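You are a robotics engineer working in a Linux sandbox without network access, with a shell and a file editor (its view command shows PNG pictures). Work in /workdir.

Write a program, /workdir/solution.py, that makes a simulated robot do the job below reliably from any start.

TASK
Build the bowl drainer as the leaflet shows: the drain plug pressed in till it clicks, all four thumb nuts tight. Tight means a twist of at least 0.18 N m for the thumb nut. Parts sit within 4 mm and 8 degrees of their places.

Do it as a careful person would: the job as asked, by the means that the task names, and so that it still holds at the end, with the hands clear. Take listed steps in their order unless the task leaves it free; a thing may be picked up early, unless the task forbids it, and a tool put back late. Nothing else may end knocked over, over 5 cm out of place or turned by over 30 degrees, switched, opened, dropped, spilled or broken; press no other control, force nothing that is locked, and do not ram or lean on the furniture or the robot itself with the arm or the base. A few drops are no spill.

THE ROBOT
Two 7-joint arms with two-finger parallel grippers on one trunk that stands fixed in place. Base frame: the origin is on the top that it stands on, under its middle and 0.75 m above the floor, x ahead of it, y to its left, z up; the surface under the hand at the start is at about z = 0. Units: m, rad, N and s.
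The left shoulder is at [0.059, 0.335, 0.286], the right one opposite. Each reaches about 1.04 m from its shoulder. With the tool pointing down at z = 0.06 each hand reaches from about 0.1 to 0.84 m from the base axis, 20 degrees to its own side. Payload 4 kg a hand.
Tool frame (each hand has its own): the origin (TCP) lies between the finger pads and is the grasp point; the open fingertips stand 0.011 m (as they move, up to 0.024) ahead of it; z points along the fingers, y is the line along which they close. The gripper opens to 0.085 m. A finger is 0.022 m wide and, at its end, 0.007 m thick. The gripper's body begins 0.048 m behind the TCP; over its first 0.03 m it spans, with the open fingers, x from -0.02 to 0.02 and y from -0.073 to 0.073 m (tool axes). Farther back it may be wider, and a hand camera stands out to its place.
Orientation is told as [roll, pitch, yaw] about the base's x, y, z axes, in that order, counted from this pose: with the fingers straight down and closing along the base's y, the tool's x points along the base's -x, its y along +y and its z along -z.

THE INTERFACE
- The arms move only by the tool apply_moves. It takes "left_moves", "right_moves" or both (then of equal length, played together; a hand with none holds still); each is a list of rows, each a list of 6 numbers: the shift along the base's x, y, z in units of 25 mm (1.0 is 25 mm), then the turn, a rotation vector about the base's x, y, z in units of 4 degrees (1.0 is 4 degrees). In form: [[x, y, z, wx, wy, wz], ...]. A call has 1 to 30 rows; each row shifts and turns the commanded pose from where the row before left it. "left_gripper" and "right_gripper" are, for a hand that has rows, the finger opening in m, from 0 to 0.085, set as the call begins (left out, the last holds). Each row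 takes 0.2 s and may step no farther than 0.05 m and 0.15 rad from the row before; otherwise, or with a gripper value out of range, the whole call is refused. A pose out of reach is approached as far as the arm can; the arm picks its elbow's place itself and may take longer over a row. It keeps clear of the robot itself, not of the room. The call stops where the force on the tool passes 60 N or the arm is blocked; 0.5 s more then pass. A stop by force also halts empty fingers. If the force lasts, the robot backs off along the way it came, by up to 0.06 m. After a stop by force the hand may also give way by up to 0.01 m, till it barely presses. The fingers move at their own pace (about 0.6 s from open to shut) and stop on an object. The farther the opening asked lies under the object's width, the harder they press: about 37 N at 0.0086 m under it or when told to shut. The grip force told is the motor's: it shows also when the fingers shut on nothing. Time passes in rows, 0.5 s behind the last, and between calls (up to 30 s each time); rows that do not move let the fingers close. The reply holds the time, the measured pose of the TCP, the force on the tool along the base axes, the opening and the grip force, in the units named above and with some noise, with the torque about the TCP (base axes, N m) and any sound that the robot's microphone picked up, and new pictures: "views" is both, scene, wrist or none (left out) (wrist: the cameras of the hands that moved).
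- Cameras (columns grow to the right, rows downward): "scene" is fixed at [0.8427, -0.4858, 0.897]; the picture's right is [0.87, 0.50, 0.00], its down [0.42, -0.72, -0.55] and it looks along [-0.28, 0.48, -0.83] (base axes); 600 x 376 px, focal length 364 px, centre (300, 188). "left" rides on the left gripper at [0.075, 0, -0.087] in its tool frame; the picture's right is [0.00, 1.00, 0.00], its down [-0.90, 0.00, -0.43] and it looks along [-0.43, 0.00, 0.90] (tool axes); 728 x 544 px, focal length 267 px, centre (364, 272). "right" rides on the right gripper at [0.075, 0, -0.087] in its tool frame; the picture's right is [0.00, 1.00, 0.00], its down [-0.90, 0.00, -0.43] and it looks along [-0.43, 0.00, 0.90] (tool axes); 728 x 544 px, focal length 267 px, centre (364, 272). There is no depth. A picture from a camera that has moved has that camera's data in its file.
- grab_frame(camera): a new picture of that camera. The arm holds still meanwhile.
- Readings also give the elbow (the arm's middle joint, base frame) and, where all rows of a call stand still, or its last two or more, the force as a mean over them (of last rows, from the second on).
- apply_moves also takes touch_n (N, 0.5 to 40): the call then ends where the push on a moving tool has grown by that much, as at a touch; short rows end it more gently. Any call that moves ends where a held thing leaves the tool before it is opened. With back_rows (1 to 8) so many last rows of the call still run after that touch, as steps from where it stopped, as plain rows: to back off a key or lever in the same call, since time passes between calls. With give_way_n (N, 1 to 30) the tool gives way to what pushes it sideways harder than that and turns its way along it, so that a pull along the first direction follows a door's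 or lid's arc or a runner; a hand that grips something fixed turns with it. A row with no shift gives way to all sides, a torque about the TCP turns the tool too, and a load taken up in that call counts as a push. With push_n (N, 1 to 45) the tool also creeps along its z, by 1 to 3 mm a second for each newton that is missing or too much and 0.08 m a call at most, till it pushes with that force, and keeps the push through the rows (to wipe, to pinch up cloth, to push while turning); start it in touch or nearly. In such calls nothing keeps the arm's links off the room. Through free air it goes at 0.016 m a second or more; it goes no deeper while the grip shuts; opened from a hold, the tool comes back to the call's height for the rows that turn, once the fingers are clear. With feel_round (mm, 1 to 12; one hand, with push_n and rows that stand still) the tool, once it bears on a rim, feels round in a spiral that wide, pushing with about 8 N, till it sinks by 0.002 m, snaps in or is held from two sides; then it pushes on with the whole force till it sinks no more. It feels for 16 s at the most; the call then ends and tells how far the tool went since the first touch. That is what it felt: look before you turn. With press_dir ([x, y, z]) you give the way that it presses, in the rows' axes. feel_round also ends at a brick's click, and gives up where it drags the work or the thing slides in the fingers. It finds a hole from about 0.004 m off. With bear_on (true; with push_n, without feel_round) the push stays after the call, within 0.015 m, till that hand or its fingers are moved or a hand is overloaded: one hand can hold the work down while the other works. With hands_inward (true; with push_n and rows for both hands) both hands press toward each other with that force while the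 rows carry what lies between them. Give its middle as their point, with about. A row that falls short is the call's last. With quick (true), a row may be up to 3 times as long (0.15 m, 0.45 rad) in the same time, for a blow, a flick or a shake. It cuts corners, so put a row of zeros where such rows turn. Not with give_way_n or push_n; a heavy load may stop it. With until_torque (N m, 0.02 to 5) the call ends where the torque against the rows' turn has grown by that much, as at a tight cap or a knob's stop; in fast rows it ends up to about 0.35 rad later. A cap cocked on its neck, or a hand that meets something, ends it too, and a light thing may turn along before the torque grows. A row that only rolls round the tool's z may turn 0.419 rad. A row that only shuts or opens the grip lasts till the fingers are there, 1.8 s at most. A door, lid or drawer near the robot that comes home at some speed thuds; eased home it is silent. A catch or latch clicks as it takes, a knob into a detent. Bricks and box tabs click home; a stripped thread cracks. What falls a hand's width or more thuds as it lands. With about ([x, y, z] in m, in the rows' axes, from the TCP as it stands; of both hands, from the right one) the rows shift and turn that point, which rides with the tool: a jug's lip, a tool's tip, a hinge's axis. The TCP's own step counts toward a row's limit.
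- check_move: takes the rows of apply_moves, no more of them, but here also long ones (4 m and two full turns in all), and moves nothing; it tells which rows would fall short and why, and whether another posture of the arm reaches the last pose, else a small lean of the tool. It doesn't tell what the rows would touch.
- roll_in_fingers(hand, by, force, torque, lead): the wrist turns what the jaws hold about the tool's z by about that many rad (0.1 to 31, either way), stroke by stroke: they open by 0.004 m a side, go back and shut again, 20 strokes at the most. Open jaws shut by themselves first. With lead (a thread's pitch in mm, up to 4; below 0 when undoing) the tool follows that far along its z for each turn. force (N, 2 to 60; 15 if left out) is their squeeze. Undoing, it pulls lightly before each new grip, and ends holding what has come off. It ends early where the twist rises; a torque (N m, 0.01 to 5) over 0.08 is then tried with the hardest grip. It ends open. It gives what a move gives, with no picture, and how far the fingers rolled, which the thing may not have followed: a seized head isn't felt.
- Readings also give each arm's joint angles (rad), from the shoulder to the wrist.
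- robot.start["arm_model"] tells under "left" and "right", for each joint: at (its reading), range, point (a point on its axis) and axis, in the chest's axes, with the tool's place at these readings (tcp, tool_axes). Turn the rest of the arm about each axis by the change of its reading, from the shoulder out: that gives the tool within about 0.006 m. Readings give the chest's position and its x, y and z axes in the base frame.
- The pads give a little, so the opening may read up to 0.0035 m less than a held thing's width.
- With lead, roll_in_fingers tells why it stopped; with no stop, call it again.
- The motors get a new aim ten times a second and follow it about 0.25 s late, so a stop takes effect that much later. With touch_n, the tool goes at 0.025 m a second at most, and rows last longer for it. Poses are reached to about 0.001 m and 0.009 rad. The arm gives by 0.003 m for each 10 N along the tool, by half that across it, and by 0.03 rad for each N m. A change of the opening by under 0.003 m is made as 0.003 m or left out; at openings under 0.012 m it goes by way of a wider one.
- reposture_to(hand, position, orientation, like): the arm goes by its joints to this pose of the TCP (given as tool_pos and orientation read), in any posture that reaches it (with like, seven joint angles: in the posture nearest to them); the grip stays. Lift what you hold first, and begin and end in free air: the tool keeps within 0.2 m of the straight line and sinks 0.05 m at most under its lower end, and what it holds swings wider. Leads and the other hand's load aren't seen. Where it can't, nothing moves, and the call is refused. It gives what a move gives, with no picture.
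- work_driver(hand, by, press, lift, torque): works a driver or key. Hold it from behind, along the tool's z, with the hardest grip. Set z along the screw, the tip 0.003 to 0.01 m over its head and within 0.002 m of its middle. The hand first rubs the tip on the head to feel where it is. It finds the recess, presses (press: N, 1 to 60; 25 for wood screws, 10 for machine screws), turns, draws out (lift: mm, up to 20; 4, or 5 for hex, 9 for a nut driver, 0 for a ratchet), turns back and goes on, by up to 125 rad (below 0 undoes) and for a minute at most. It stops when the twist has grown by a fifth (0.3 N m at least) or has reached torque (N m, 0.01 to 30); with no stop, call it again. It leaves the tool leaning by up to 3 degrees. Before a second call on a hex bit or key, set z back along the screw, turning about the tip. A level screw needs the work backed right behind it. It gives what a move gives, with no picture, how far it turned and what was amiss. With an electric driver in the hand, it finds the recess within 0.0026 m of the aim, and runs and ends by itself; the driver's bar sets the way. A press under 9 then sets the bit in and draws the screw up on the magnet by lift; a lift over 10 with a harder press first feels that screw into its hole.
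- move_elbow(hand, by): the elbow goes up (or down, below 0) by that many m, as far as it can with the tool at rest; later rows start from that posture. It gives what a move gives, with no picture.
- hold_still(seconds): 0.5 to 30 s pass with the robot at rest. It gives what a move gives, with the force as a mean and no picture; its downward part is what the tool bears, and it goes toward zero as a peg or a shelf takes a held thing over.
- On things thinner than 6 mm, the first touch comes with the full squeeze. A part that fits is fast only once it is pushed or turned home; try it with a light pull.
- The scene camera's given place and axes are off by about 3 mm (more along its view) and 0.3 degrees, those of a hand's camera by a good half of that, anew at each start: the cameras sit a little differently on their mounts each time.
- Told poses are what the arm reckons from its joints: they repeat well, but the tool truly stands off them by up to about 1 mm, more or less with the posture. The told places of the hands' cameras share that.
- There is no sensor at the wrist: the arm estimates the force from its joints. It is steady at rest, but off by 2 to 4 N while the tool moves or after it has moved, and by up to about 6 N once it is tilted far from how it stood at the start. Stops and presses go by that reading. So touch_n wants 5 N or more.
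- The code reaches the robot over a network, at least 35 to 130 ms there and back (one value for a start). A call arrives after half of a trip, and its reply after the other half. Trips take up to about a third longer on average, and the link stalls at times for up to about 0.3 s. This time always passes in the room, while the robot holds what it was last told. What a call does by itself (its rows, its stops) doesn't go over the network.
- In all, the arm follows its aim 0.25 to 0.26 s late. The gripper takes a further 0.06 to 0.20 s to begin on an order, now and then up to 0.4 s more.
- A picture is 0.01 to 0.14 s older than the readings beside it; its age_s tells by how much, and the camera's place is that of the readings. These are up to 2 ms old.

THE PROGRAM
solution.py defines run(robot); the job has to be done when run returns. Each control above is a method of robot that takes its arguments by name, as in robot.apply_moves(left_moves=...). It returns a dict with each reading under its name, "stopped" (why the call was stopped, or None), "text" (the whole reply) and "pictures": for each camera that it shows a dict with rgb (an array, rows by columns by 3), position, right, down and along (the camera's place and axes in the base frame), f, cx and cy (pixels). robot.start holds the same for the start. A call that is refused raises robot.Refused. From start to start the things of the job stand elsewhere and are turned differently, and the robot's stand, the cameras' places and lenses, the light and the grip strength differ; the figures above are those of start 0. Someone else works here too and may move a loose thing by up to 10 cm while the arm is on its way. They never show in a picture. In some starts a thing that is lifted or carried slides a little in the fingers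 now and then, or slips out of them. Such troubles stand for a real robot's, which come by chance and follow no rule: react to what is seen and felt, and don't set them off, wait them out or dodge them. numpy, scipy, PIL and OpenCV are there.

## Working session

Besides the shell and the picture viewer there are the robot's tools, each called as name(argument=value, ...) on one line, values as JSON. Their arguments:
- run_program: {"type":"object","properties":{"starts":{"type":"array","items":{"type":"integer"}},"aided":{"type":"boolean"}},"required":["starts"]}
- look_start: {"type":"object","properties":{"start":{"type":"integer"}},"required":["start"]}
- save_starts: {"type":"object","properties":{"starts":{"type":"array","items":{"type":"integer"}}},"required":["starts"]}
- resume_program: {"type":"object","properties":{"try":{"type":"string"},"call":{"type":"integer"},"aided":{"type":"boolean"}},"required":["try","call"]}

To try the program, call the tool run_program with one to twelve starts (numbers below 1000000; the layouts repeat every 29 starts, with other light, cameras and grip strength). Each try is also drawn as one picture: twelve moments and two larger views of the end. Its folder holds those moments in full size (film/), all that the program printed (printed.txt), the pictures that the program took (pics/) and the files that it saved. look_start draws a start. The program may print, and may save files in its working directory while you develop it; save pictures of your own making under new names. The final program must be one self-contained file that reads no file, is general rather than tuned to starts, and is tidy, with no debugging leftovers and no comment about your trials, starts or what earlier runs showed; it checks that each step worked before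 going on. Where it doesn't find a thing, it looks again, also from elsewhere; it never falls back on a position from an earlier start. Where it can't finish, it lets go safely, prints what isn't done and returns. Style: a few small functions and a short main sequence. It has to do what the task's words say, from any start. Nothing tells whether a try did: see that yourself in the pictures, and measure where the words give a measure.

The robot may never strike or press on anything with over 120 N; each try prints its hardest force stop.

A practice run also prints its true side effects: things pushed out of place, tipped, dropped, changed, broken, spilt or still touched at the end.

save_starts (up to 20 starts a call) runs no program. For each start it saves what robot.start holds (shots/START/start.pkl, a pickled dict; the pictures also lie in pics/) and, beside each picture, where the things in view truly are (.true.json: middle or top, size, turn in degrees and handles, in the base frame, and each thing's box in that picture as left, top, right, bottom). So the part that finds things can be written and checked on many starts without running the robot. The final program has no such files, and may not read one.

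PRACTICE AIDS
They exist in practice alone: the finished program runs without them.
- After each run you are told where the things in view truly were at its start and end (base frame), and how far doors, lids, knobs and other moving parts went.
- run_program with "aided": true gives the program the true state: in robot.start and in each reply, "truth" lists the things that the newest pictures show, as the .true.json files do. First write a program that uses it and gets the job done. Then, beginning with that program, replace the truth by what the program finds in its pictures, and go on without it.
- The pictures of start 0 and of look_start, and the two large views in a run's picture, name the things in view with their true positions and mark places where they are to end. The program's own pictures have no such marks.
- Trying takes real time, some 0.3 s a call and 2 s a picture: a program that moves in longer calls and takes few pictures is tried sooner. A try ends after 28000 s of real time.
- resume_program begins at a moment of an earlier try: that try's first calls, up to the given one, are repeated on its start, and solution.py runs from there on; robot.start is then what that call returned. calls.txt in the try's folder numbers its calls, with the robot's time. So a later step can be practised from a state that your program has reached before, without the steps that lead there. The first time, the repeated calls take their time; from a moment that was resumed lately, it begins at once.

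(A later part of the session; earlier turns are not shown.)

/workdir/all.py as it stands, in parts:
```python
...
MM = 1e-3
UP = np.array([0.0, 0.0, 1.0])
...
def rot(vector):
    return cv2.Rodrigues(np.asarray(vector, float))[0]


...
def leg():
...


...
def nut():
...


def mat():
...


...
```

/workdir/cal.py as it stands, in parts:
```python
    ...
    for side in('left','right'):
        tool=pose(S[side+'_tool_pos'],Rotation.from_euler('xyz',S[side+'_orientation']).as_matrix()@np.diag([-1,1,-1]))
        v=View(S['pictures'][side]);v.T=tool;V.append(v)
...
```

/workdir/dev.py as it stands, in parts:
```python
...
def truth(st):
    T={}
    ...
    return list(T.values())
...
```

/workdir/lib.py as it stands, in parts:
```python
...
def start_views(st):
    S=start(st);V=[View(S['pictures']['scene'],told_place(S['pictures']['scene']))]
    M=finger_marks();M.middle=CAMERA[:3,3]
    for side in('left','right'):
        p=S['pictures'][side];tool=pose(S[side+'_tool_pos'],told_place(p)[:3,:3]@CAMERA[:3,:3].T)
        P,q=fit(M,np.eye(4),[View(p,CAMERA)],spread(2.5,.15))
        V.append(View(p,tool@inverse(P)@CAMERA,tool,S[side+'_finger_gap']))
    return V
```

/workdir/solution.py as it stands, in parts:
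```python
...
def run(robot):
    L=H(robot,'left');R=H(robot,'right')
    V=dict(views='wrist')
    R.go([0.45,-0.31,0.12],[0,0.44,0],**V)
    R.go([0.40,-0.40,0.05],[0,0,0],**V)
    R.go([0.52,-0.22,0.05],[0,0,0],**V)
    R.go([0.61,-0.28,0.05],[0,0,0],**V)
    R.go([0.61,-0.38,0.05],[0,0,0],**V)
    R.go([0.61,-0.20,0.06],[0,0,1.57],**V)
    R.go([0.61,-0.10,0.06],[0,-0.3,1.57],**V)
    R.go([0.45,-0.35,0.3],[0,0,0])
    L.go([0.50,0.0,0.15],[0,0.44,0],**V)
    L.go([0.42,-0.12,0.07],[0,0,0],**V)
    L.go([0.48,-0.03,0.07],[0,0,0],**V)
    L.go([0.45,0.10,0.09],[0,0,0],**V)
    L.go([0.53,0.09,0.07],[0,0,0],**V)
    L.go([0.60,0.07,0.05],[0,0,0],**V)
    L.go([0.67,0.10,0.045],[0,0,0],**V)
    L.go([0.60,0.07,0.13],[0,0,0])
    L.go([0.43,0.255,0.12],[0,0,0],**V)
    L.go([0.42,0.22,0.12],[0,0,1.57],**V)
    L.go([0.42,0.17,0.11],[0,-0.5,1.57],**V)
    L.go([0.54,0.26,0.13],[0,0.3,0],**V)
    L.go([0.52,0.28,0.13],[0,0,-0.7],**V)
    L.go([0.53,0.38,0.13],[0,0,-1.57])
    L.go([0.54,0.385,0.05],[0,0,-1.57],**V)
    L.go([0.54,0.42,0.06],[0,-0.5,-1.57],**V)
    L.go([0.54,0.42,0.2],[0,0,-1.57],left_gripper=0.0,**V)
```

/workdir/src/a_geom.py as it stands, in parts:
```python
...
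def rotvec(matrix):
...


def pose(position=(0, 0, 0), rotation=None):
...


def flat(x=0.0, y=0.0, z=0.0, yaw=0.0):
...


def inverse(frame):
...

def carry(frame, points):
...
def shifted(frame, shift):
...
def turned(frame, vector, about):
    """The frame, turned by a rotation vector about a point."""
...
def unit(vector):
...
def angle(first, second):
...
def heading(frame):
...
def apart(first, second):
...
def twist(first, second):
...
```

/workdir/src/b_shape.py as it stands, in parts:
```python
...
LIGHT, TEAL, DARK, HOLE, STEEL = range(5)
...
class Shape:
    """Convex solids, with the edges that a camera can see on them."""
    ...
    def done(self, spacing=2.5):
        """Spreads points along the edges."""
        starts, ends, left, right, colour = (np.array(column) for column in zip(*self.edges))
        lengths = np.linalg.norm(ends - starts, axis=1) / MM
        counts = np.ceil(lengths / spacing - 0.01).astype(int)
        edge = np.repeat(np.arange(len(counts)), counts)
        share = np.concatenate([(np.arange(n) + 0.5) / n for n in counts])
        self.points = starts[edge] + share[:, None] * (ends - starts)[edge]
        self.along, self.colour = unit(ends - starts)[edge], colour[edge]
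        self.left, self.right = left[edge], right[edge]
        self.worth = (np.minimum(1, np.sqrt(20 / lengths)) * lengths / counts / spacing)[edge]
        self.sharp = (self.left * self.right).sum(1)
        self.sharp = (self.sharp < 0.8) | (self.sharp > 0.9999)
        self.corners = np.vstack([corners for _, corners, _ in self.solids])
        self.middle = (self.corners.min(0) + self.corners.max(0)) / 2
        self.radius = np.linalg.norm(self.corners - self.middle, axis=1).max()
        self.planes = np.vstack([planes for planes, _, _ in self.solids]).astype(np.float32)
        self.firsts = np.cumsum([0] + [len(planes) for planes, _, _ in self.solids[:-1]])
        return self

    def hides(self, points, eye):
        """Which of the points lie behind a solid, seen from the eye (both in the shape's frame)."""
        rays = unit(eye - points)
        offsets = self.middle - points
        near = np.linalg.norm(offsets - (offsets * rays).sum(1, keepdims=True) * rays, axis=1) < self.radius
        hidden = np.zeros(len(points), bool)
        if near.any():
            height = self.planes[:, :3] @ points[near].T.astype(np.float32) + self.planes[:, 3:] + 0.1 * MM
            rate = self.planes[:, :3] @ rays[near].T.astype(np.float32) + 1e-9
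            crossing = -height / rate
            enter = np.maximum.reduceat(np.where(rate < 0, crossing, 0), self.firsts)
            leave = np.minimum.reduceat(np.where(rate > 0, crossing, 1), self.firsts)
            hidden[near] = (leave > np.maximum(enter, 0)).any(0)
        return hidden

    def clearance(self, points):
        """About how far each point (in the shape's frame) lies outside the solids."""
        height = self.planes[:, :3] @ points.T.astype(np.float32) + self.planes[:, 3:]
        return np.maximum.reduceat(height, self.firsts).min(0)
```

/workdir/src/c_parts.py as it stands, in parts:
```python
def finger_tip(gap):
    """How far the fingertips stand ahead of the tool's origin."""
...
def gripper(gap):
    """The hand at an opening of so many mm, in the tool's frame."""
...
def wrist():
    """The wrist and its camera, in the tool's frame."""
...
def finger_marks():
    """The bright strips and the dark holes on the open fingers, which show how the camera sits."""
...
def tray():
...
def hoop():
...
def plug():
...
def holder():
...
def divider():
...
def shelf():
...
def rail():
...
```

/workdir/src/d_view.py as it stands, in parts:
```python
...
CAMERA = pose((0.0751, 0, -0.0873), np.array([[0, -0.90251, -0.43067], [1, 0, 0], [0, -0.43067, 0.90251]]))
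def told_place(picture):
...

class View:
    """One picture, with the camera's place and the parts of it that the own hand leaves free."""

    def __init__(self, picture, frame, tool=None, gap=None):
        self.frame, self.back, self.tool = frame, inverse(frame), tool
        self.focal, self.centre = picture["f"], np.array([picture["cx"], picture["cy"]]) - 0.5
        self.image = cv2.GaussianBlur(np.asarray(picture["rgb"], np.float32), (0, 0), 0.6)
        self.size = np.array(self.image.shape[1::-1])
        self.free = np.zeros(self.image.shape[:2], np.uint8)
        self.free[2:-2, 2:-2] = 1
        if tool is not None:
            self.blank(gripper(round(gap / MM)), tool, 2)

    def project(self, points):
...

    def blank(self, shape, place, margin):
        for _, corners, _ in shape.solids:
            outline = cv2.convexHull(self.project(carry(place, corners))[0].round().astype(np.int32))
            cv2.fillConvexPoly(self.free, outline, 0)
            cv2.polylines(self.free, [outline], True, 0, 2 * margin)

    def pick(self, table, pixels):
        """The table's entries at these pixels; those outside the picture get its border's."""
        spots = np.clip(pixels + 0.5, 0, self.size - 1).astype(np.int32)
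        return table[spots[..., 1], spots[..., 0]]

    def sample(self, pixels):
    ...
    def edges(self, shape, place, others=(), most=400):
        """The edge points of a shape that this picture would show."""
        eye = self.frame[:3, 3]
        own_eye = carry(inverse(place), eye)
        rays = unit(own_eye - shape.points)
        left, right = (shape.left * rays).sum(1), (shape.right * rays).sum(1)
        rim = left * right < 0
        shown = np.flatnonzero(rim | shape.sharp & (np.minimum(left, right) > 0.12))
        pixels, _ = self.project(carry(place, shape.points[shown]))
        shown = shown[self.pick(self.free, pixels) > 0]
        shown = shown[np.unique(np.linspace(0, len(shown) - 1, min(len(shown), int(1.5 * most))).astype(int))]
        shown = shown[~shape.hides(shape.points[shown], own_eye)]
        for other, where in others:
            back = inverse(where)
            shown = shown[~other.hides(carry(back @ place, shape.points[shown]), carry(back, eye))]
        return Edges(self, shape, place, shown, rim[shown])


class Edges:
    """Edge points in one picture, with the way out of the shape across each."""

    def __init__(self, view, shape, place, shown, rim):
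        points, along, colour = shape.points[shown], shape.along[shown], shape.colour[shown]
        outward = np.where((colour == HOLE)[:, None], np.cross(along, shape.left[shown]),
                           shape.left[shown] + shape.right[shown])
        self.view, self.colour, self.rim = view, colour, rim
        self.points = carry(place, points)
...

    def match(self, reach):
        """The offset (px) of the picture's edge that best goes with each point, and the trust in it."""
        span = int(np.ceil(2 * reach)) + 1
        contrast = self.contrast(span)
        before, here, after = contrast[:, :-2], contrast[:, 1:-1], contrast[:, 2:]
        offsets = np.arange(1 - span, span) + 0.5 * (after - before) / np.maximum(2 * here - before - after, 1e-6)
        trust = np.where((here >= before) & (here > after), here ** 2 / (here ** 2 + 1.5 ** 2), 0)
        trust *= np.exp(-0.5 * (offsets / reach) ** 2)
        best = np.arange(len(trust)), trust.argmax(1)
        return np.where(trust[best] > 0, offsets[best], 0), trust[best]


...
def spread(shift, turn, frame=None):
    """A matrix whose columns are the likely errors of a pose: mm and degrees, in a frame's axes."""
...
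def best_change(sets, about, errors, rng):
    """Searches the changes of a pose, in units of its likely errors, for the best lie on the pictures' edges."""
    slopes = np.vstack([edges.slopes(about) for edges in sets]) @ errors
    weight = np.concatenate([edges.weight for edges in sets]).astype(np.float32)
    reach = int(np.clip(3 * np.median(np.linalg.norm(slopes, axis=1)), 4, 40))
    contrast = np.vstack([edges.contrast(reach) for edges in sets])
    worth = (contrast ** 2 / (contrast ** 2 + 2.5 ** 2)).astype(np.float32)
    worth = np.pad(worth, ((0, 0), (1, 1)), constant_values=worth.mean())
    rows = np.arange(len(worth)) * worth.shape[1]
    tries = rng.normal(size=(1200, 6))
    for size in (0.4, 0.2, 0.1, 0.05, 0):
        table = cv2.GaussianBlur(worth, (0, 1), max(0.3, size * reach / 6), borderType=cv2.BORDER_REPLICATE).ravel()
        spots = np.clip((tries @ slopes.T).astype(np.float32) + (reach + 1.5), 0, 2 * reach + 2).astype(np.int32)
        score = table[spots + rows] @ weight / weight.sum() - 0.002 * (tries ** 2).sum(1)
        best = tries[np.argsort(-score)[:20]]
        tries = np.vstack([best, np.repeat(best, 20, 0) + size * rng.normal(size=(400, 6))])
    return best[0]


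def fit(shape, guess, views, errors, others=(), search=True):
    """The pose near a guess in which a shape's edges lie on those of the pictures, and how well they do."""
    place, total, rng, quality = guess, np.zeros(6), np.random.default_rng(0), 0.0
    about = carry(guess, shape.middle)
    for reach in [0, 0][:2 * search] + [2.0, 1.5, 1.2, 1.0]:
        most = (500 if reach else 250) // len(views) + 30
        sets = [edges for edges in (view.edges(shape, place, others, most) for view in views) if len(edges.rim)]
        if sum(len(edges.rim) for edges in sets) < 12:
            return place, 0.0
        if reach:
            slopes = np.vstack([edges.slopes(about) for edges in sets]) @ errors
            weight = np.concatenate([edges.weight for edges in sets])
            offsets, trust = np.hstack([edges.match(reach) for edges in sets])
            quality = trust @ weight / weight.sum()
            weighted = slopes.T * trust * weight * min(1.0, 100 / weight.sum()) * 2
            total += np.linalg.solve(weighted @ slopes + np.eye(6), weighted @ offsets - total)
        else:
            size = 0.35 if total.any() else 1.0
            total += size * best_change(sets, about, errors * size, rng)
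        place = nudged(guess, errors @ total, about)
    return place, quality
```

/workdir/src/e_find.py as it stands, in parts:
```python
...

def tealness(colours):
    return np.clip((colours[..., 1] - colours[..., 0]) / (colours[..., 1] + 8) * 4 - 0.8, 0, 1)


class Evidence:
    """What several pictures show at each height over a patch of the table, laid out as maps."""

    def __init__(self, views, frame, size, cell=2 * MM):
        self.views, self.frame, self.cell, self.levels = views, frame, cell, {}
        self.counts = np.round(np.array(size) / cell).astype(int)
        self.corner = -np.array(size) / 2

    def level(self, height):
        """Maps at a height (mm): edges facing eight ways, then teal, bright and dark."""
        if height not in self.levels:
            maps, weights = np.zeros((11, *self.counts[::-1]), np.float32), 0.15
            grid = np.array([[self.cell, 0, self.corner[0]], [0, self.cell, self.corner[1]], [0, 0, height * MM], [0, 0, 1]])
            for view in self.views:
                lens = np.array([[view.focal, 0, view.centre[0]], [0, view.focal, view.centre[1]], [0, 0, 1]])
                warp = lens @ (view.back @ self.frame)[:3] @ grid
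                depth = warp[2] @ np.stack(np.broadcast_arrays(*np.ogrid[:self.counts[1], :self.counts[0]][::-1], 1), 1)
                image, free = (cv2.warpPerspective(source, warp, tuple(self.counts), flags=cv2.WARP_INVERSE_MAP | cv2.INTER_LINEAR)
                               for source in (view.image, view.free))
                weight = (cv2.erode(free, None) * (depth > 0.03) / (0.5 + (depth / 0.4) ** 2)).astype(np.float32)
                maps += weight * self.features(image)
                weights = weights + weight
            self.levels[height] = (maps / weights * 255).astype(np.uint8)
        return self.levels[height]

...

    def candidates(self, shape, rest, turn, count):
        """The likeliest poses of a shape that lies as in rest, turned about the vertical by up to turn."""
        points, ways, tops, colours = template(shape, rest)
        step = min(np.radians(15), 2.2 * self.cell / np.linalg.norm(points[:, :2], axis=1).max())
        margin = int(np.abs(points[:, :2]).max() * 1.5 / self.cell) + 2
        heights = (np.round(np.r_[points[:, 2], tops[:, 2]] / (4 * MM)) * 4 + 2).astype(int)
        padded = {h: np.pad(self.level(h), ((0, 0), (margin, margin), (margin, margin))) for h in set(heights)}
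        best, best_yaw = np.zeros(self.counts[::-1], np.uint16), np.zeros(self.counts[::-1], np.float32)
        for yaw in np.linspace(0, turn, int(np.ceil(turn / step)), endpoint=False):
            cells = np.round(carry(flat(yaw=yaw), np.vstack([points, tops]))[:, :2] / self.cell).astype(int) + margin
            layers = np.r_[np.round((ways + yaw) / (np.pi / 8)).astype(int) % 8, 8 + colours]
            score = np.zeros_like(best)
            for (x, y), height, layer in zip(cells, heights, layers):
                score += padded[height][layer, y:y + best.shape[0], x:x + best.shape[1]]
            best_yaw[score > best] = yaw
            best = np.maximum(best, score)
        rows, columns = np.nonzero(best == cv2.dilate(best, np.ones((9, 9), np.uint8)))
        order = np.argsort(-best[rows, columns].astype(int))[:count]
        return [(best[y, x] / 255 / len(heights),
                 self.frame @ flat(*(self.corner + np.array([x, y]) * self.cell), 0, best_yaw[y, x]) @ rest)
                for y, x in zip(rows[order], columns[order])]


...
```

```bash
cd /workdir/src; python - <<'E'
s=open('d_view.py').read()
s=s.replace('''    def match(self, reach):''','''    def painted(self):
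        """Whether the picture has the shape's colour just inside each point of its outline."""
        inner, outer = self.view.sample(self.pixels[:, None] + np.array([[-2.0], [2.5]]) * self.normal[:, None]).swapaxes(0, 1)
        ratio, teal = (inner.mean(1) + 4) / (outer.mean(1) + 4), tealness(inner) > 0.2
        return ~self.rim | np.select([self.colour == TEAL, self.colour == LIGHT, self.colour == DARK],
                                     [teal, (ratio > 0.5) & ~teal, (ratio < 1.2) & ~teal], True)

    def match(self, reach):''')
s=s.replace('''            quality = trust @ weight / weight.sum()
''','''            quality = trust * np.concatenate([edges.painted() for edges in sets]) @ weight / weight.sum()
''')
s=s.replace('''class View:''','''def tealness(colours):
    return np.clip((colours[..., 1] - colours[..., 0]) / (colours[..., 1] + 8) * 4 - 0.8, 0, 1)


class View:''')
s=s.replace('''            self.blank(gripper(round(gap / MM)), tool, 2)
''','''            self.free = self.without([(gripper(round(gap / MM)), tool)], 2)
''')
a=s.index('    def blank');b=s.index('    def pick')
s=s[:a]+'''    def without(self, bodies, margin):
        """The free part of the picture, less what these placed shapes cover."""
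        free = self.free.copy()
        for shape, place in bodies:
            for _, corners, _ in shape.solids:
                outline = cv2.convexHull(self.project(carry(place, corners))[0].round().astype(np.int32))
                cv2.fillConvexPoly(free, outline, 0)
                cv2.polylines(free, [outline], True, 0, 2 * margin)
        return free

    def shows(self, shape, place):
        """The share of a shape that lies in the free part of the picture."""
        return self.pick(self.free, self.project(carry(place, shape.points[::7]))[0]).mean()

'''+s[b:]
s=s.replace('''        for other, where in others:
            back = inverse(where)
''','''        for other, where in in_the_way(others, carry(place, shape.middle), shape.radius, eye):
            back = inverse(where)
''')
s=s.replace('''class Edges:''','''def in_the_way(bodies, middle, radius, eye):
    """Those placed shapes that may stand between a ball and the eye."""
    for shape, place in bodies:
        offset, ray = carry(place, shape.middle) - middle, eye - middle
        if np.linalg.norm(offset - np.clip(offset @ ray / (ray @ ray), 0, 1) * ray) < radius + shape.radius:
            yield shape, place


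class Edges:''')
open('d_view.py','w').write(s)
s=open('e_find.py').read()
a=s.index('def tealness');b=s.index('class Evidence')
s=s[:a]+s[b:]
s=s.replace('''    def __init__(self, views, frame, size, cell=2 * MM):
        self.views, self.frame, self.cell, self.levels = views, frame, cell, {}
''','''    def __init__(self, views, known, frame, size, cell=2 * MM):
        self.views = [(view, view.without(known, 1)) for view in views]
        self.frame, self.cell, self.levels = frame, cell, {}
''')
s=s.replace("            for view in self.views:","            for view, unknown in self.views:")
s=s.replace("for source in (view.image, view.free))","for source in (view.image, unknown))")
s=s.replace("weight = (cv2.erode(free, None) * (depth","weight = (free * (depth")
s=s.replace("def candidates(self, shape, rest, turn, count):","def candidates(self, shape, rest, turn, count, allowed=None):")
s=s.replace('''        rows, columns = np.nonzero(best''','''        if allowed:
            rows, columns = np.indices(best.shape)
            best *= allowed(carry(self.frame, np.dstack([self.corner + np.dstack([columns, rows]) * self.cell, 0 * rows])))
        rows, columns = np.nonzero(best''')
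open('e_find.py','w').write(s)
E
cat > f_kinds.py <<'E'

# ---------------------------------------------------------------- the kinds of parts

X, Y = np.eye(3)[:2]
DIAGONAL = unit(X + Y)


class Hold:
    """One way to take a part: the tool's pose in the part's frame."""

    def __init__(self, tool, width, opening, cost):
        self.tool, self.width, self.opening, self.cost = tool, width, opening, cost


def holds(centre, closing, width, opening, leans, depths, cost=0.0):
    """Holds round a point of an upright part (mm), leaning about the closing line, the tips so far past the point."""
    for lean, depth, side in itertools.product(sorted({*leans, *(-np.array(leans))}), depths, (1, -1)):
        ahead = rot(closing * np.radians(lean)) @ -UP
        origin = np.array(centre) * MM + ahead * (depth * MM - finger_tip(width * MM))
        axes = np.column_stack([np.cross(side * closing, ahead), side * closing, ahead])
        yield Hold(pose(origin, axes), width * MM, opening * MM,
                   cost + abs(abs(lean) - leans[0]) / 20 + (depths[0] - depth) / 4)


class Kind:
    """A kind of part: its shape, how often it repeats round its axis, how it can lie and be held, how deep it goes in."""

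    def __init__(self, name, shape, repeats, leans, ways, entry):
        self.name, self.shape, self.repeats, self.entry = name, shape, repeats, entry * MM
        self.twins = [flat(yaw=2 * np.pi * k / repeats) for k in range(repeats)]
        self.holds = []
        for hold, twin in itertools.product([hold for way in ways for hold in way], self.twins):
            if not any(np.allclose(twin @ hold.tool, other.tool, atol=1e-6) for other in self.holds):
                self.holds.append(Hold(twin @ hold.tool, hold.width, hold.opening, hold.cost))
        self.rests = []
        for lean in leans:
            turn = pose(rotation=rot(Y * np.radians(lean)))
            x, y, _ = carry(turn, shape.middle)
            self.rests.append(shifted(turn, (-x, -y, MAT - carry(turn, shape.corners)[:, 2].min())))


MAT = 6 * MM
FLATS = rot(UP * np.pi / 8) @ Y
TRAY = Kind("drip tray", tray(), 1, [0], [], 0)
HOOP = Kind("wire hoop", hoop(), 2, [0, 94], [
    holds((0, 0, 7.5), X, 13.8, 30, (0, 10, 20), (5, 3, 1)),
    holds((0, 0, 8), Y, 71.8, 85, (45, 30, 60), (7, 4, 1, -2), 3)], 9)
PLUG = Kind("drain plug", plug(), 8, [0, 92, 180], [
    holds((0, 0, 13), Y, 29, 45, (0, 15, 30, 45, 60), (5, 3, 1))], 8)
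HOLDER = Kind("spoon holder", holder(), 4, [0, 90, 180], [
    holds((0, 0, 58), Y, 51.6, 70, (0, 15, 30, 45, 60), (10,)),
    holds((0, 0, 35), Y, 51.6, 70, (45, 135), (10,), 4)], 12)
DIVIDER = Kind("cross divider", divider(), 4, [0, 90], [
    holds((*(17 * DIAGONAL[:2]), 75), np.cross(UP, DIAGONAL), 3, 16, (0, 15), (5, 3)),
    holds((*(19 * DIAGONAL[:2]), 55), np.cross(UP, DIAGONAL), 3, 16, (45, 30, 60), (7, 4), 4)], 67)
LEG = Kind("rack leg", leg(), 4, [90], [
    holds((0, 0, height), Y, 12.7, 30, (45, 35, 55), (-1, -3), cost) for height, cost in ((85, 0), (100, 0.5))], 24)
SHELF = Kind("wire shelf", shelf(), 2, [0], [
    holds((x, y, 7), X, 47, 62, (0, 10, 20), (5, 3.5, 2), (x + abs(y)) / 15) for x in (0, 22) for y in (0, -20, 20)], 34)
RAIL = Kind("side rail", rail(), 2, [0, 90], [
    holds((0, y, 6.5), X, 14.5, 30, (0, 15, 30), (4, 2, 0), y / 15) for y in (0, 25)], 23)
NUT = Kind("thumb nut", nut(), 8, [0, 40, 90, 180], [
    holds((0, 0, 10), FLATS, 24.6, 40, (0,), (6, 4, 2)),
    holds((0, 0, 10), FLATS, 24.6, 40, (45, 25, 65, 135), (5, 2, -1), 4)], 10)
KIT = {TRAY: 1, SHELF: 1, HOLDER: 1, HOOP: 3, RAIL: 2, LEG: 4, NUT: 4, DIVIDER: 1, PLUG: 1}

E
cat > g_arm.py <<'E'

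# ---------------------------------------------------------------- the arms

WRIST, MARKS = wrist(), finger_marks()
DOWN = np.diag([-1.0, 1.0, -1.0])
OPEN = 0.085


class Trouble(Exception):
    """A step did not go as planned; the part has to be looked at again."""


def between(first, second, step, rolls=0):
    """Tool poses from the first (left out) to the second, with so many whole rolls on the way."""
    swing = unit(np.cross(first[:3, 2], second[:3, 2])) * angle(first[:3, 2], second[:3, 2])
    roll = heading((rot(swing) @ first[:3, :3]).T @ second[:3, :3]) + 2 * np.pi * rolls
    count = int(np.ceil(max(apart(first, second) / step, np.hypot(np.linalg.norm(swing), roll) / min(0.14, 8 * step), 0.1)))
    return [pose(first[:3, 3] + share * (second - first)[:3, 3], rot(swing * share) @ first[:3, :3] @ rot(UP * roll * share))
            for share in np.arange(1, count + 1) / count]


class Arm:
    """One arm with its gripper and camera."""

    def __init__(self, robot, side):
        self.robot, self.side, self.load, self.held, self.asked = robot, side, None, None, OPEN
        model, start = robot.start["arm_model"][side], robot.start
        points, axes = np.array(model["point"]), np.array(model["axis"])
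        self.shoulder = points[1] + start["chest position"]
        self.upper, self.fore = (np.linalg.norm(points[k + 2] - points[k]) for k in (1, 3))
        self.hand = np.linalg.norm(points[5] - model["tcp"])
        hinge = np.array(model["tool_axes"]) @ np.cross(axes[4] * np.sign(axes[4] @ (points[5] - points[3])), model["tool_axes"][2])
        self.spin = -np.sign(axes[6] @ model["tool_axes"][2])
        self.roll_zero = model["at"][6] - self.spin * np.arctan2(hinge[1], hinge[0])
        self.easy = list(model["at"])
        self.note(start)
        self.mount = self.calibrate(start["pictures"][side])
        self.note(start)

    @staticmethod
    def calibrate(picture):
        """The camera's true place on the hand, from where the open fingers stand in its picture."""
        marks, quality = fit(MARKS, np.eye(4), [View(picture, CAMERA)], spread(2.5, 0.15), about=CAMERA[:3, 3])
        return inverse(marks) @ CAMERA if quality > 0.6 else CAMERA

    def note(self, reply):
        """Takes this arm's readings, and its picture if there is one, from a reply."""
        self.reply, self.gap = reply, reply[self.side + "_finger_gap"]
        self.joints, self.force = reply[self.side + "_joint angles"], np.array(reply[self.side + "_force"])
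        turn = Rotation.from_euler("xyz", reply[self.side + "_orientation"]).as_matrix() @ DOWN
        picture = reply.get("pictures", {}).get(self.side)
        self.tool = pose(reply[self.side + "_tool_pos"], told_place(picture)[:3, :3] @ CAMERA[:3, :3].T if picture else turn)
        self.view = picture and View(picture, self.tool @ getattr(self, "mount", CAMERA), self.tool, self.gap)
        return reply

    def posture(self, tool):
        """With the elbow up: the wrist's distance from the shoulder, its bend, and the last joint's angle."""
        reach = tool[:3, 3] - self.hand * tool[:3, 2] - self.shoulder
        distance, way = np.linalg.norm(reach), unit(reach)
        along = np.clip((self.fore ** 2 - self.upper ** 2 + distance ** 2) / (2 * distance * self.fore), -1, 1)
        forearm = way * along - unit(UP - way * way[2]) * np.sqrt(1 - along ** 2)
        hinge = tool[:3, :3].T @ np.cross(forearm, tool[:3, 2])
        roll = self.roll_zero + self.spin * np.arctan2(hinge[1], hinge[0])
        return distance, angle(forearm, tool[:3, 2]), (roll + np.pi) % (2 * np.pi) - np.pi

    def strain(self, tool):
        """How awkward a pose is for this arm; infinite where it is out of reach."""
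        distance, bend, roll = self.posture(tool)
        if not (0.26 < distance < 0.715 and 0.2 < bend < 1.92 and abs(roll) < 2.9):
            return np.inf
        return (max(0, distance - 0.66) / 0.03 + max(0, 0.33 - distance) / 0.04 + max(0, bend - 1.7) / 0.1
                + max(0, 0.55 - bend) / 0.1 + max(0, abs(roll) - 2.6) / 0.2)

    def within_reach(self, tool):
        reach = tool[:3, 3] - self.hand * tool[:3, 2] - self.shoulder
        over = np.linalg.norm(reach[:2]) - np.sqrt(max(0.718 ** 2 - reach[2] ** 2, 0.01))
        return shifted(tool, -max(over, 0) * unit(reach * [1, 1, 0]))

    def sweep(self, first, second):
        """Poses between two, rolling the way round that the last joint allows."""
        rolls = [self.posture(tool)[2] for tool in [self.tool, first] + between(first, second, 0.05)]
        end = np.unwrap([self.joints[6]] + rolls)[-1]
        extra = self.spin * np.round(end / (2 * np.pi))
        return [self.within_reach(tool) for tool in between(first, second, 0.04, extra)]

    def follow(self, path, gap=None, look=False, rest=0, **options):
        """Moves through the poses; tells why it stopped early, if it did."""
        rows = [[*((b - a)[:3, 3] / 0.025), *(np.degrees(rotvec(b[:3, :3] @ a[:3, :3].T)) / 4)]
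                for a, b in zip([self.tool] + path, path)] + [[0] * 6] * (rest + look)
        if gap is not None:
            self.asked = options[self.side + "_gripper"] = float(np.clip(gap, 0, OPEN))
        for first in range(0, len(rows), 30):
            if look and first + 30 >= len(rows):
                options["views"] = "wrist"
            batch = [[float(value) for value in row] for row in rows[first:first + 30]]
            if self.note(self.robot.apply_moves(**{self.side + "_moves": batch}, **options))["stopped"]:
                return self.reply["stopped"]
        return None

    def go(self, *goals, step=0.015, **options):
        """Moves in straight lines through the goals."""
        return self.follow([tool for a, b in zip((self.tool,) + goals, goals) for tool in between(a, b, step)], **options)

    def repose(self, goal):
        """Goes to a pose by the joints, with the elbow up."""
        like = self.easy[:6] + [float(self.posture(goal)[2])]
        turn = Rotation.from_matrix(goal[:3, :3] @ DOWN).as_euler("xyz")
        self.note(self.robot.reposture_to(hand=self.side, position=goal[:3, 3].tolist(), orientation=turn.tolist(), like=like))

    def at(self, goal):
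        return apart(self.tool, goal) < 4 * MM and twist(self.tool, goal) < 0.04

    def heard(self, sound):
        return sound in self.reply["text"].lower()

    @property
    def parking(self):
        return pose(self.shoulder * [1, 1, 0] + [0.27, 0.2 * np.sign(self.shoulder[1]), 0.36], DOWN)

E
python - <<'E'
s=open('d_view.py').read()
s=s.replace("def fit(shape, guess, views, errors, others=(), search=True):","def fit(shape, guess, views, errors, others=(), search=True, about=None):")
s=s.replace("    about = carry(guess, shape.middle)\n","    about = carry(guess, shape.middle) if about is None else about\n")
open('d_view.py','w').write(s)
E
cat > h_world.py <<'E'

# ---------------------------------------------------------------- the bench and what lies on it

MAT_SHAPE = mat()
LEAFLET = Shape().solid([(x, y, z) for x in (-280, 340) for y, z in ((175, 0), (325, 285), (430, 285), (430, 0))], DARK).done(10)


class Thing:
    """A part of the kit: where it is (None if that is not known) and, once fitted, where it sits on the tray."""

    def __init__(self, kind):
        self.kind, self.shape, self.place, self.seat, self.quality = kind, kind.shape, None, None, 0.0

    @property
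    def middle(self):
        return carry(self.place, self.shape.middle)


def distance(shape, place, other, where):
    """About how far two placed shapes are apart, if they are near each other."""
    least = 0.05
    for solid, body, frame in ((shape, other, inverse(place) @ where), (other, shape, inverse(where) @ place)):
        points = carry(frame, body.hull_points)
        points = points[((points > solid.low - 0.025) & (points < solid.high + 0.025)).all(1)]
        if len(points):
            least = min(least, solid.clearance(points).min())
    return least


class Bench:
    """The mat, the leaflet behind it and the parts of the kit, as far as they have been seen."""

    def __init__(self):
        self.mat, self.things = None, [Thing(kind) for kind, count in KIT.items() for _ in range(count)]
        self.tray = self.things[0]

    def bodies(self, *but):
        return [(thing.shape, thing.place) for thing in self.things if thing.place is not None and thing not in but]

    def find_mat(self, views):
        """Finds the mat; its y axis points to the leaflet, on the robot's side."""
        guesses = Evidence(views, [], flat(0.55), (0.9, 1.2), 4 * MM).candidates(MAT_SHAPE, np.eye(4), np.pi, 3)
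        place, quality = max((fit(MAT_SHAPE, guess, views, spread((8, 8, 0), (0, 0, 1))) for _, guess in guesses), key=lambda f: f[1])
        self.mat = place @ flat(yaw=np.pi * (place[:3, 1] @ place[:3, 3] > 0))
        return quality > 0.4

    def move_tray(self, place):
        self.tray.place = place
        for thing in self.things:
            if thing.seat is not None:
                thing.place = place @ thing.seat

    def floor(self, points):
        """The height of the mat or the table under these points."""
        return MAT * (np.abs(carry(inverse(self.mat), points)[..., :2]) < MAT_SHAPE.high[:2]).all(-1)

    def on_table(self, points):
        """Whether a part could lie at these points: on the table, before or beside the leaflet."""
        x, y, _ = np.moveaxis(carry(inverse(self.mat), points), -1, 0)
        return (y > -0.215) & ((y < 0.19) | (np.abs(x - 0.03) > 0.3))

    def grounded(self, shape, place, others=()):
        """The pose, raised or lowered till the shape touches what is under it."""
        points = carry(place, shape.hull_points)
        under = self.floor(points)
        for other, where in others:
            if np.linalg.norm((carry(where, other.middle) - points.mean(0))[:2]) < other.radius + shape.radius:
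                under = np.maximum(under, other.top_under(points, where))
        return shifted(place, UP * (under - points[:, 2]).max())

    def settled(self, shape, place, others=()):
        """The pose into which the shape would tip from this one."""
        def height(trial):
            return carry(trial, shape.middle)[2]
        place = self.grounded(shape, place, others)
        for step in np.radians([4, 4, 4, 4, 4, 4, 4, 4, 2, 1]):
            trials = [self.grounded(shape, turned(place, rot(UP * k * np.pi / 4) @ self.mat[:3, 0] * step,
                                                  carry(place, shape.middle)), others) for k in range(8)]
            best = min(trials, key=height)
            place = best if height(best) < height(place) - 0.02 * MM else place
        return place

    def clearance(self, bodies, but=()):
        """The least distance of these placed shapes from the leaflet and the parts."""
        least = 0.05
        for (shape, place), (other, where) in itertools.product(bodies, self.bodies(*but) + [(LEAFLET, self.mat)]):
            if np.linalg.norm(carry(place, shape.middle) - carry(where, other.middle)) < shape.radius + other.radius + 0.02:
                least = min(least, distance(shape, place, other, where))
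        return least

    def headroom(self, bodies):
        """The least height of these placed shapes over the mat or the table."""
        points = np.vstack([carry(place, shape.corners) for shape, place in bodies])
        edge = np.max([self.floor(points + side * self.mat[:3, k] * 3 * MM) for k in (0, 1) for side in (-1, 1)], 0)
        return (points[:, 2] - edge).min()

    def measure(self, thing, guess, views, doubt=4):
        """The best fit of a loose part near a guess: lying level, or tipped over an edge."""
        shape, others = thing.shape, self.bodies(thing)
        views = sorted((view for view in views if view.shows(shape, guess) > 0.35),
                       key=lambda view: apart(view.frame, guess) / view.focal / view.shows(shape, guess))[:3]
        if not views:
            return guess, 0.0
        turn = min(np.degrees(doubt * MM / shape.radius), 12)
        rest = min(thing.kind.rests, key=lambda rest: abs(abs(rest[2, 2] - guess[2, 2])))
        level = self.grounded(shape, levelled(guess, rest, thing.kind), others)
        fits = [fit(shape, level, views, spread((doubt, doubt, 0.4), (0.3, 0.3, turn)), others)]
        if thing.kind is not TRAY and (fits[0][1] < 0.6 or self.uneven(shape, fits[0][0], others)):
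            starts = [guess] + [self.settled(shape, shifted(fits[0][0], side * 6 * MM * self.mat[:3, k]), others)
                                for k in (0, 1) for side in (-1, 1)]
            for k, start in enumerate(starts):
                if all(twist(start, other) > 0.1 for other in starts[:k]):
                    place, quality = fit(shape, start, views, spread((doubt, doubt, 1.5), turn), others)
                    fits.append((place, quality - 0.03 - 10 * max(0, apart(place, self.grounded(shape, place, others)) - 2 * MM)))
        return max(fits, key=lambda f: f[1])

    def uneven(self, shape, place, others):
        """Whether the ground under the shape has a step in it."""
        points = carry(place, shape.corners)
        return np.ptp(self.floor(points)) > 0 or points[:, 2].min() > MAT + 2 * MM

    def find(self, kind, views, frame, size, rests=None):
        """Looks in a patch of the bench for the parts of this kind whose place is not known."""
        missing = [thing for thing in self.things if thing.kind is kind and thing.place is None]
        if not missing:
            return
        evidence = Evidence(views, self.bodies(), frame, size)
        guesses = sorted((guess for rest in rests or kind.rests for guess in evidence.candidates(
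            kind.shape, rest, 2 * np.pi / (kind.repeats if abs(rest[2, 2]) > 0.999 else 1), len(missing) + 4, self.on_table)),
            key=lambda guess: -guess[0])[:2 * len(missing) + 4]
        fits = [self.measure(missing[0], guess, views) for score, guess in guesses if score > 0.55 * guesses[0][0]]
        log(kind.name, [(round(float(s), 2), round(float(q), 2), (carry(p, kind.shape.middle) / MM).round().astype(int).tolist(), round(np.degrees(angle(p[:3, 2], UP)))) for (s, _), (p, q) in zip(guesses, fits)])
        for place, quality in sorted(fits, key=lambda f: -f[1]):
            if missing and quality > 0.5 and self.clearance([(kind.shape, place)]) > -2 * MM:
                thing = missing.pop()
                thing.place, thing.quality = place, quality


def levelled(place, rest, kind):
    """The pose nearest to this one in which a part lies as in rest."""
    up = max((inverse(rest @ twin)[:3, 2] for twin in kind.twins), key=lambda up: place[2, :3] @ up)
    now = place[:3, :3] @ up
    return turned(place, unit(np.cross(now, UP)) * angle(now, UP), carry(place, kind.shape.middle))


def log(*words):
    print(*words)

E
python - <<'E'
s=open('b_shape.py').read()
s=s.replace('''        self.middle = (self.corners.min(0) + self.corners.max(0)) / 2
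''','''        self.low, self.high = self.corners.min(0), self.corners.max(0)
        self.middle = (self.low + self.high) / 2
        cells = np.vstack([self.corners, self.points])
        self.hull_points = cells[np.unique(np.round(cells / (1.5 * spacing * MM)), axis=0, return_index=True)[1]]
''')
a=s.index('    def hides');b=s.index('    def clearance')
s=s[:a]+'''    def crossings(self, points, rays):
        """How far along each ray it enters and leaves each solid (all in the shape's frame)."""
        height = self.planes[:, :3] @ points.T.astype(np.float32) + self.planes[:, 3:] + 0.1 * MM
        rate = self.planes[:, :3] @ rays.T.astype(np.float32) + 1e-9
        crossing = -height / rate
        return (np.maximum.reduceat(np.where(rate < 0, crossing, 0), self.firsts),
                np.minimum.reduceat(np.where(rate > 0, crossing, 1), self.firsts))

    def hides(self, points, eye):
        """Which of the points lie behind a solid, seen from the eye (both in the shape's frame)."""
        rays, offsets = unit(eye - points), self.middle - points
        near = np.linalg.norm(offsets - (offsets * rays).sum(1, keepdims=True) * rays, axis=1) < self.radius
        hidden = np.zeros(len(points), bool)
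        if near.any():
            enter, leave = self.crossings(points[near], rays[near])
            hidden[near] = (leave > np.maximum(enter, 0)).any(0)
        return hidden

    def top_under(self, points, place):
        """The height of the placed shape's top at these points of the bench; 0 beside it."""
        enter, leave = self.crossings(carry(inverse(place), points * [1, 1, 0] + UP / 2), -place[2:3, :3])
        return np.where(leave > enter, 0.5 - enter, 0).max(0)

'''+s[b:]
open('b_shape.py','w').write(s)
E
cd ..; cat > t2.py <<'E'
from lib import *
import time,lib
if os.environ.get('Q'): lib.log=lambda *a:0
for st in map(int,sys.argv[1:]):
    V=start_views(st);tr=truth(st);t0=time.time()
    B=Bench();B.find_mat(V)
    for k in KIT: B.find(k,V,B.mat,(1.1,.56))
    out=[]
    for t in tr:
        c=[x for x in B.things if x.kind.name==t['name'] and x.place is not None]
        x=min(c,key=lambda x:np.linalg.norm(x.middle-t['centre'])) if c else None
        if x is None or np.linalg.norm(x.middle-t['centre'])>.012: out.append('MISS '+t['name']+str(t['centre']))
        else:
            tl=np.degrees(angle(x.place[:3,2],UP));e=np.linalg.norm(x.middle-t['centre'])*1e3
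            if abs(tl-t['tilt'])>4 or e>4 or x.quality<.58: out.append('%s e%.0f tilt %.0f/%d q%.2f'%(t['name'],e,tl,t['tilt'],x.quality))
    print('==',st,round(time.time()-t0),'unfound',[x.kind.name for x in B.things if x.place is None],out,flush=True)
E
python t2.py 0 24
```

```text
drip tray [(0.67, 0.7, [462, 0, 21], 0), (0.51, 0.5, [462, -70, 21], 0), (0.44, 0.31, [462, 23, 21], 0), (0.44, 0.3, [462, -210, 21], 0), (0.43, 0.26, [462, -143, 21], 0)]
wire shelf [(0.71, 0.76, [452, -310, 13], 0), (0.64, 0.62, [451, -288, 13], 0), (0.62, 0.66, [452, -332, 13], 0), (0.6, 0.36, [450, -270, 28], 0), (0.58, 0.61, [453, -354, 13], 0)]
spoon holder [(0.73, 0.74, [527, 230, 41], 180), (0.7, 0.73, [527, 230, 41], 0), (0.51, 0.38, [536, 231, 32], 90), (0.5, 0.11, [403, 142, 60], 180), (0.5, 0.43, [526, 239, 32], 90), (0.5, 0.24, [501, 227, 41], 0)]
wire hoop [(0.65, 0.66, [417, 205, 41], 0), (0.64, 0.58, [417, 256, 40], 1), (0.59, 0.65, [416, 305, 40], 0), (0.47, 0.24, [477, -380, 49], 0), (0.46, 0.36, [419, 232, 12], 94), (0.46, 0.25, [659, -365, 40], 0), (0.45, 0.22, [593, -120, 40], 0), (0.45, 0.25, [659, -352, 40], 0), (0.38, 0.24, [392, 233, 12], 94), (0.36, 0.25, [394, 282, 11], 94)]
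side rail [(0.71, 0.73, [593, 70, 13], 90), (0.67, 0.64, [641, -130, 13], 90), (0.67, 0.82, [593, 70, 13], 0), (0.66, 0.63, [593, -131, 13], 90), (0.65, 0.58, [641, -157, 13], 90), (0.64, 0.57, [593, -157, 13], 90), (0.62, 0.73, [593, 70, 13], 90), (0.58, 0.6, [642, -131, 13], 0)]
rack leg [(0.77, 0.8, [642, -129, 13], 90), (0.77, 0.68, [642, -159, 13], 90), (0.75, 0.76, [594, -129, 13], 90), (0.75, 0.64, [594, -159, 13], 90), (0.67, 0.66, [571, -364, 13], 90), (0.67, 0.75, [572, -334, 13], 90), (0.62, 0.79, [622, -334, 13], 90), (0.61, 0.65, [621, -364, 13], 90)]
thumb nut [(0.59, 0.67, [604, 215, 14], 0), (0.57, 0.75, [580, 350, 15], 0), (0.57, 0.68, [471, 384, 14], 0), (0.54, 0.58, [581, 351, 17], 165), (0.53, 0.67, [473, 386, 16], 40), (0.52, 0.5, [605, 215, 17], 160), (0.51, 0.52, [472, 386, 16], 169), (0.51, 0.76, [662, 99, 14], 0), (0.51, 0.62, [582, 352, 17], 40), (0.48, 0.58, [662, 100, 19], 177), (0.46, 0.6, [583, 351, 18], 99), (0.44, 0.61, [472, 384, 19], 66)]
cross divider [(0.5, 0.6, [514, 298, 48], 0), (0.46, 0.18, [358, 313, 48], 0), (0.46, 0.28, [340, -109, 22], 90), (0.46, 0.29, [340, -139, 22], 90), (0.46, 0.24, [359, 199, 48], 0), (0.46, 0.26, [361, -172, 48], 0)]
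drain plug [(0.52, 0.37, [404, -277, 23], 95), (0.52, 0.26, [405, -254, 22], 99), (0.52, 0.21, [396, -233, 28], 84), (0.52, 0.37, [414, -410, 21], 97), (0.49, 0.25, [402, -298, 23], 70), (0.44, 0.34, [590, -391, 18], 31)]
== 0 27 unfound ['drain plug'] ['MISS side rail[0.678, 0.309, 0.013]', 'spoon holder e1 tilt 180/0 q0.74', 'MISS drain plug[0.533, 0.378, 0.017]']
drip tray [(0.66, 0.69, [468, -98, 21], 0), (0.5, 0.47, [517, -147, 21], 0), (0.42, 0.31, [616, -246, 21], 0), (0.41, 0.22, [435, 68, 21], 0), (0.4, 0.19, [393, -65, 21], 0)]
wire shelf [(0.68, 0.76, [683, -327, 12], 0), (0.61, 0.66, [699, -342, 12], 0), (0.6, 0.63, [667, -312, 11], 0), (0.56, 0.43, [651, -297, 11], 0), (0.55, 0.59, [715, -358, 12], 0)]
spoon holder [(0.55, 0.64, [341, 361, 34], 11), (0.54, 0.66, [341, 361, 34], 168), (0.54, 0.3, [338, 364, 33], 86), (0.5, 0.43, [348, 362, 37], 94), (0.47, 0.26, [345, 360, 30], 92), (0.45, 0.33, [346, 373, 34], 103)]
wire hoop [(0.68, 0.73, [291, 15, 40], 0), (0.61, 0.68, [256, 51, 40], 0), (0.42, 0.17, [870, -230, 40], 0), (0.42, 0.25, [330, -93, 40], 0), (0.41, 0.28, [265, 18, 12], 94), (0.41, 0.25, [349, -111, 39], 0), (0.41, 0.17, [860, -220, 40], 0), (0.4, 0.14, [502, 37, 40], 0), (0.39, 0.33, [274, 35, 12], 94)]
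side rail [(0.72, 0.67, [512, 45, 12], 90), (0.7, 0.61, [546, 79, 13], 90), (0.68, 0.78, [512, 45, 12], 0), (0.67, 0.73, [546, 79, 12], 0), (0.61, 0.6, [656, -98, 12], 90), (0.56, 0.51, [673, -116, 12], 90), (0.49, 0.59, [821, -222, 10], 97), (0.49, 0.56, [841, -242, 9], 83)]
rack leg [(0.68, 0.61, [675, -118, 11], 90), (0.64, 0.74, [654, -96, 11], 90), (0.6, 0.66, [648, -90, 12], 90), (0.59, 0.52, [638, -80, 12], 90), (0.54, 0.73, [819, -220, 11], 90), (0.54, 0.64, [843, -244, 9], 90), (0.53, 0.76, [786, -259, 11], 90), (0.52, 0.62, [808, -280, 10], 90)]
thumb nut [(0.7, 0.69, [360, 155, 13], 0), (0.69, 0.68, [438, 144, 14], 0), (0.62, 0.61, [288, 225, 10], 4), (0.59, 0.48, [439, 146, 15], 180), (0.56, 0.53, [287, 226, 12], 165), (0.55, 0.51, [360, 155, 16], 170), (0.54, 0.61, [287, 227, 10], 14), (0.53, 0.66, [360, 155, 13], 4), (0.53, 0.64, [439, 144, 13], 2), (0.51, 0.53, [232, 104, 13], 104), (0.45, 0.53, [361, 156, 15], 54), (0.45, 0.56, [289, 224, 16], 42)]
cross divider [(0.48, 0.24, [279, -51, 48], 0), (0.47, 0.2, [289, -43, 48], 0), (0.46, 0.23, [291, -47, 63], 0), (0.46, 0.11, [403, 241, 48], 0), (0.45, 0.11, [392, 261, 48], 0), (0.42, 0.27, [299, -109, 31], 86)]
drain plug [(0.68, 0.64, [421, 295, 9], 19), (0.56, 0.54, [420, 294, 11], 92), (0.55, 0.55, [421, 295, 12], 156), (0.44, 0.22, [287, -28, 21], 92), (0.42, 0.4, [879, -259, 28], 87), (0.42, 0.24, [599, -102, 30], 92)]
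== 24 28 unfound ['wire hoop', 'cross divider'] ['MISS wire hoop[0.221, 0.086, 0.04]', 'rack leg e7 tilt 90/90 q0.76', 'MISS rack leg[0.686, -0.061, 0.013]', 'wire shelf e4 tilt 0/0 q0.76', 'spoon holder e6 tilt 168/10 q0.66', 'MISS cross divider[0.489, 0.211, 0.046]', 'drain plug e6 tilt 19/94 q0.64', 'MISS thumb nut[0.533, 0.158, 0.011]']
```

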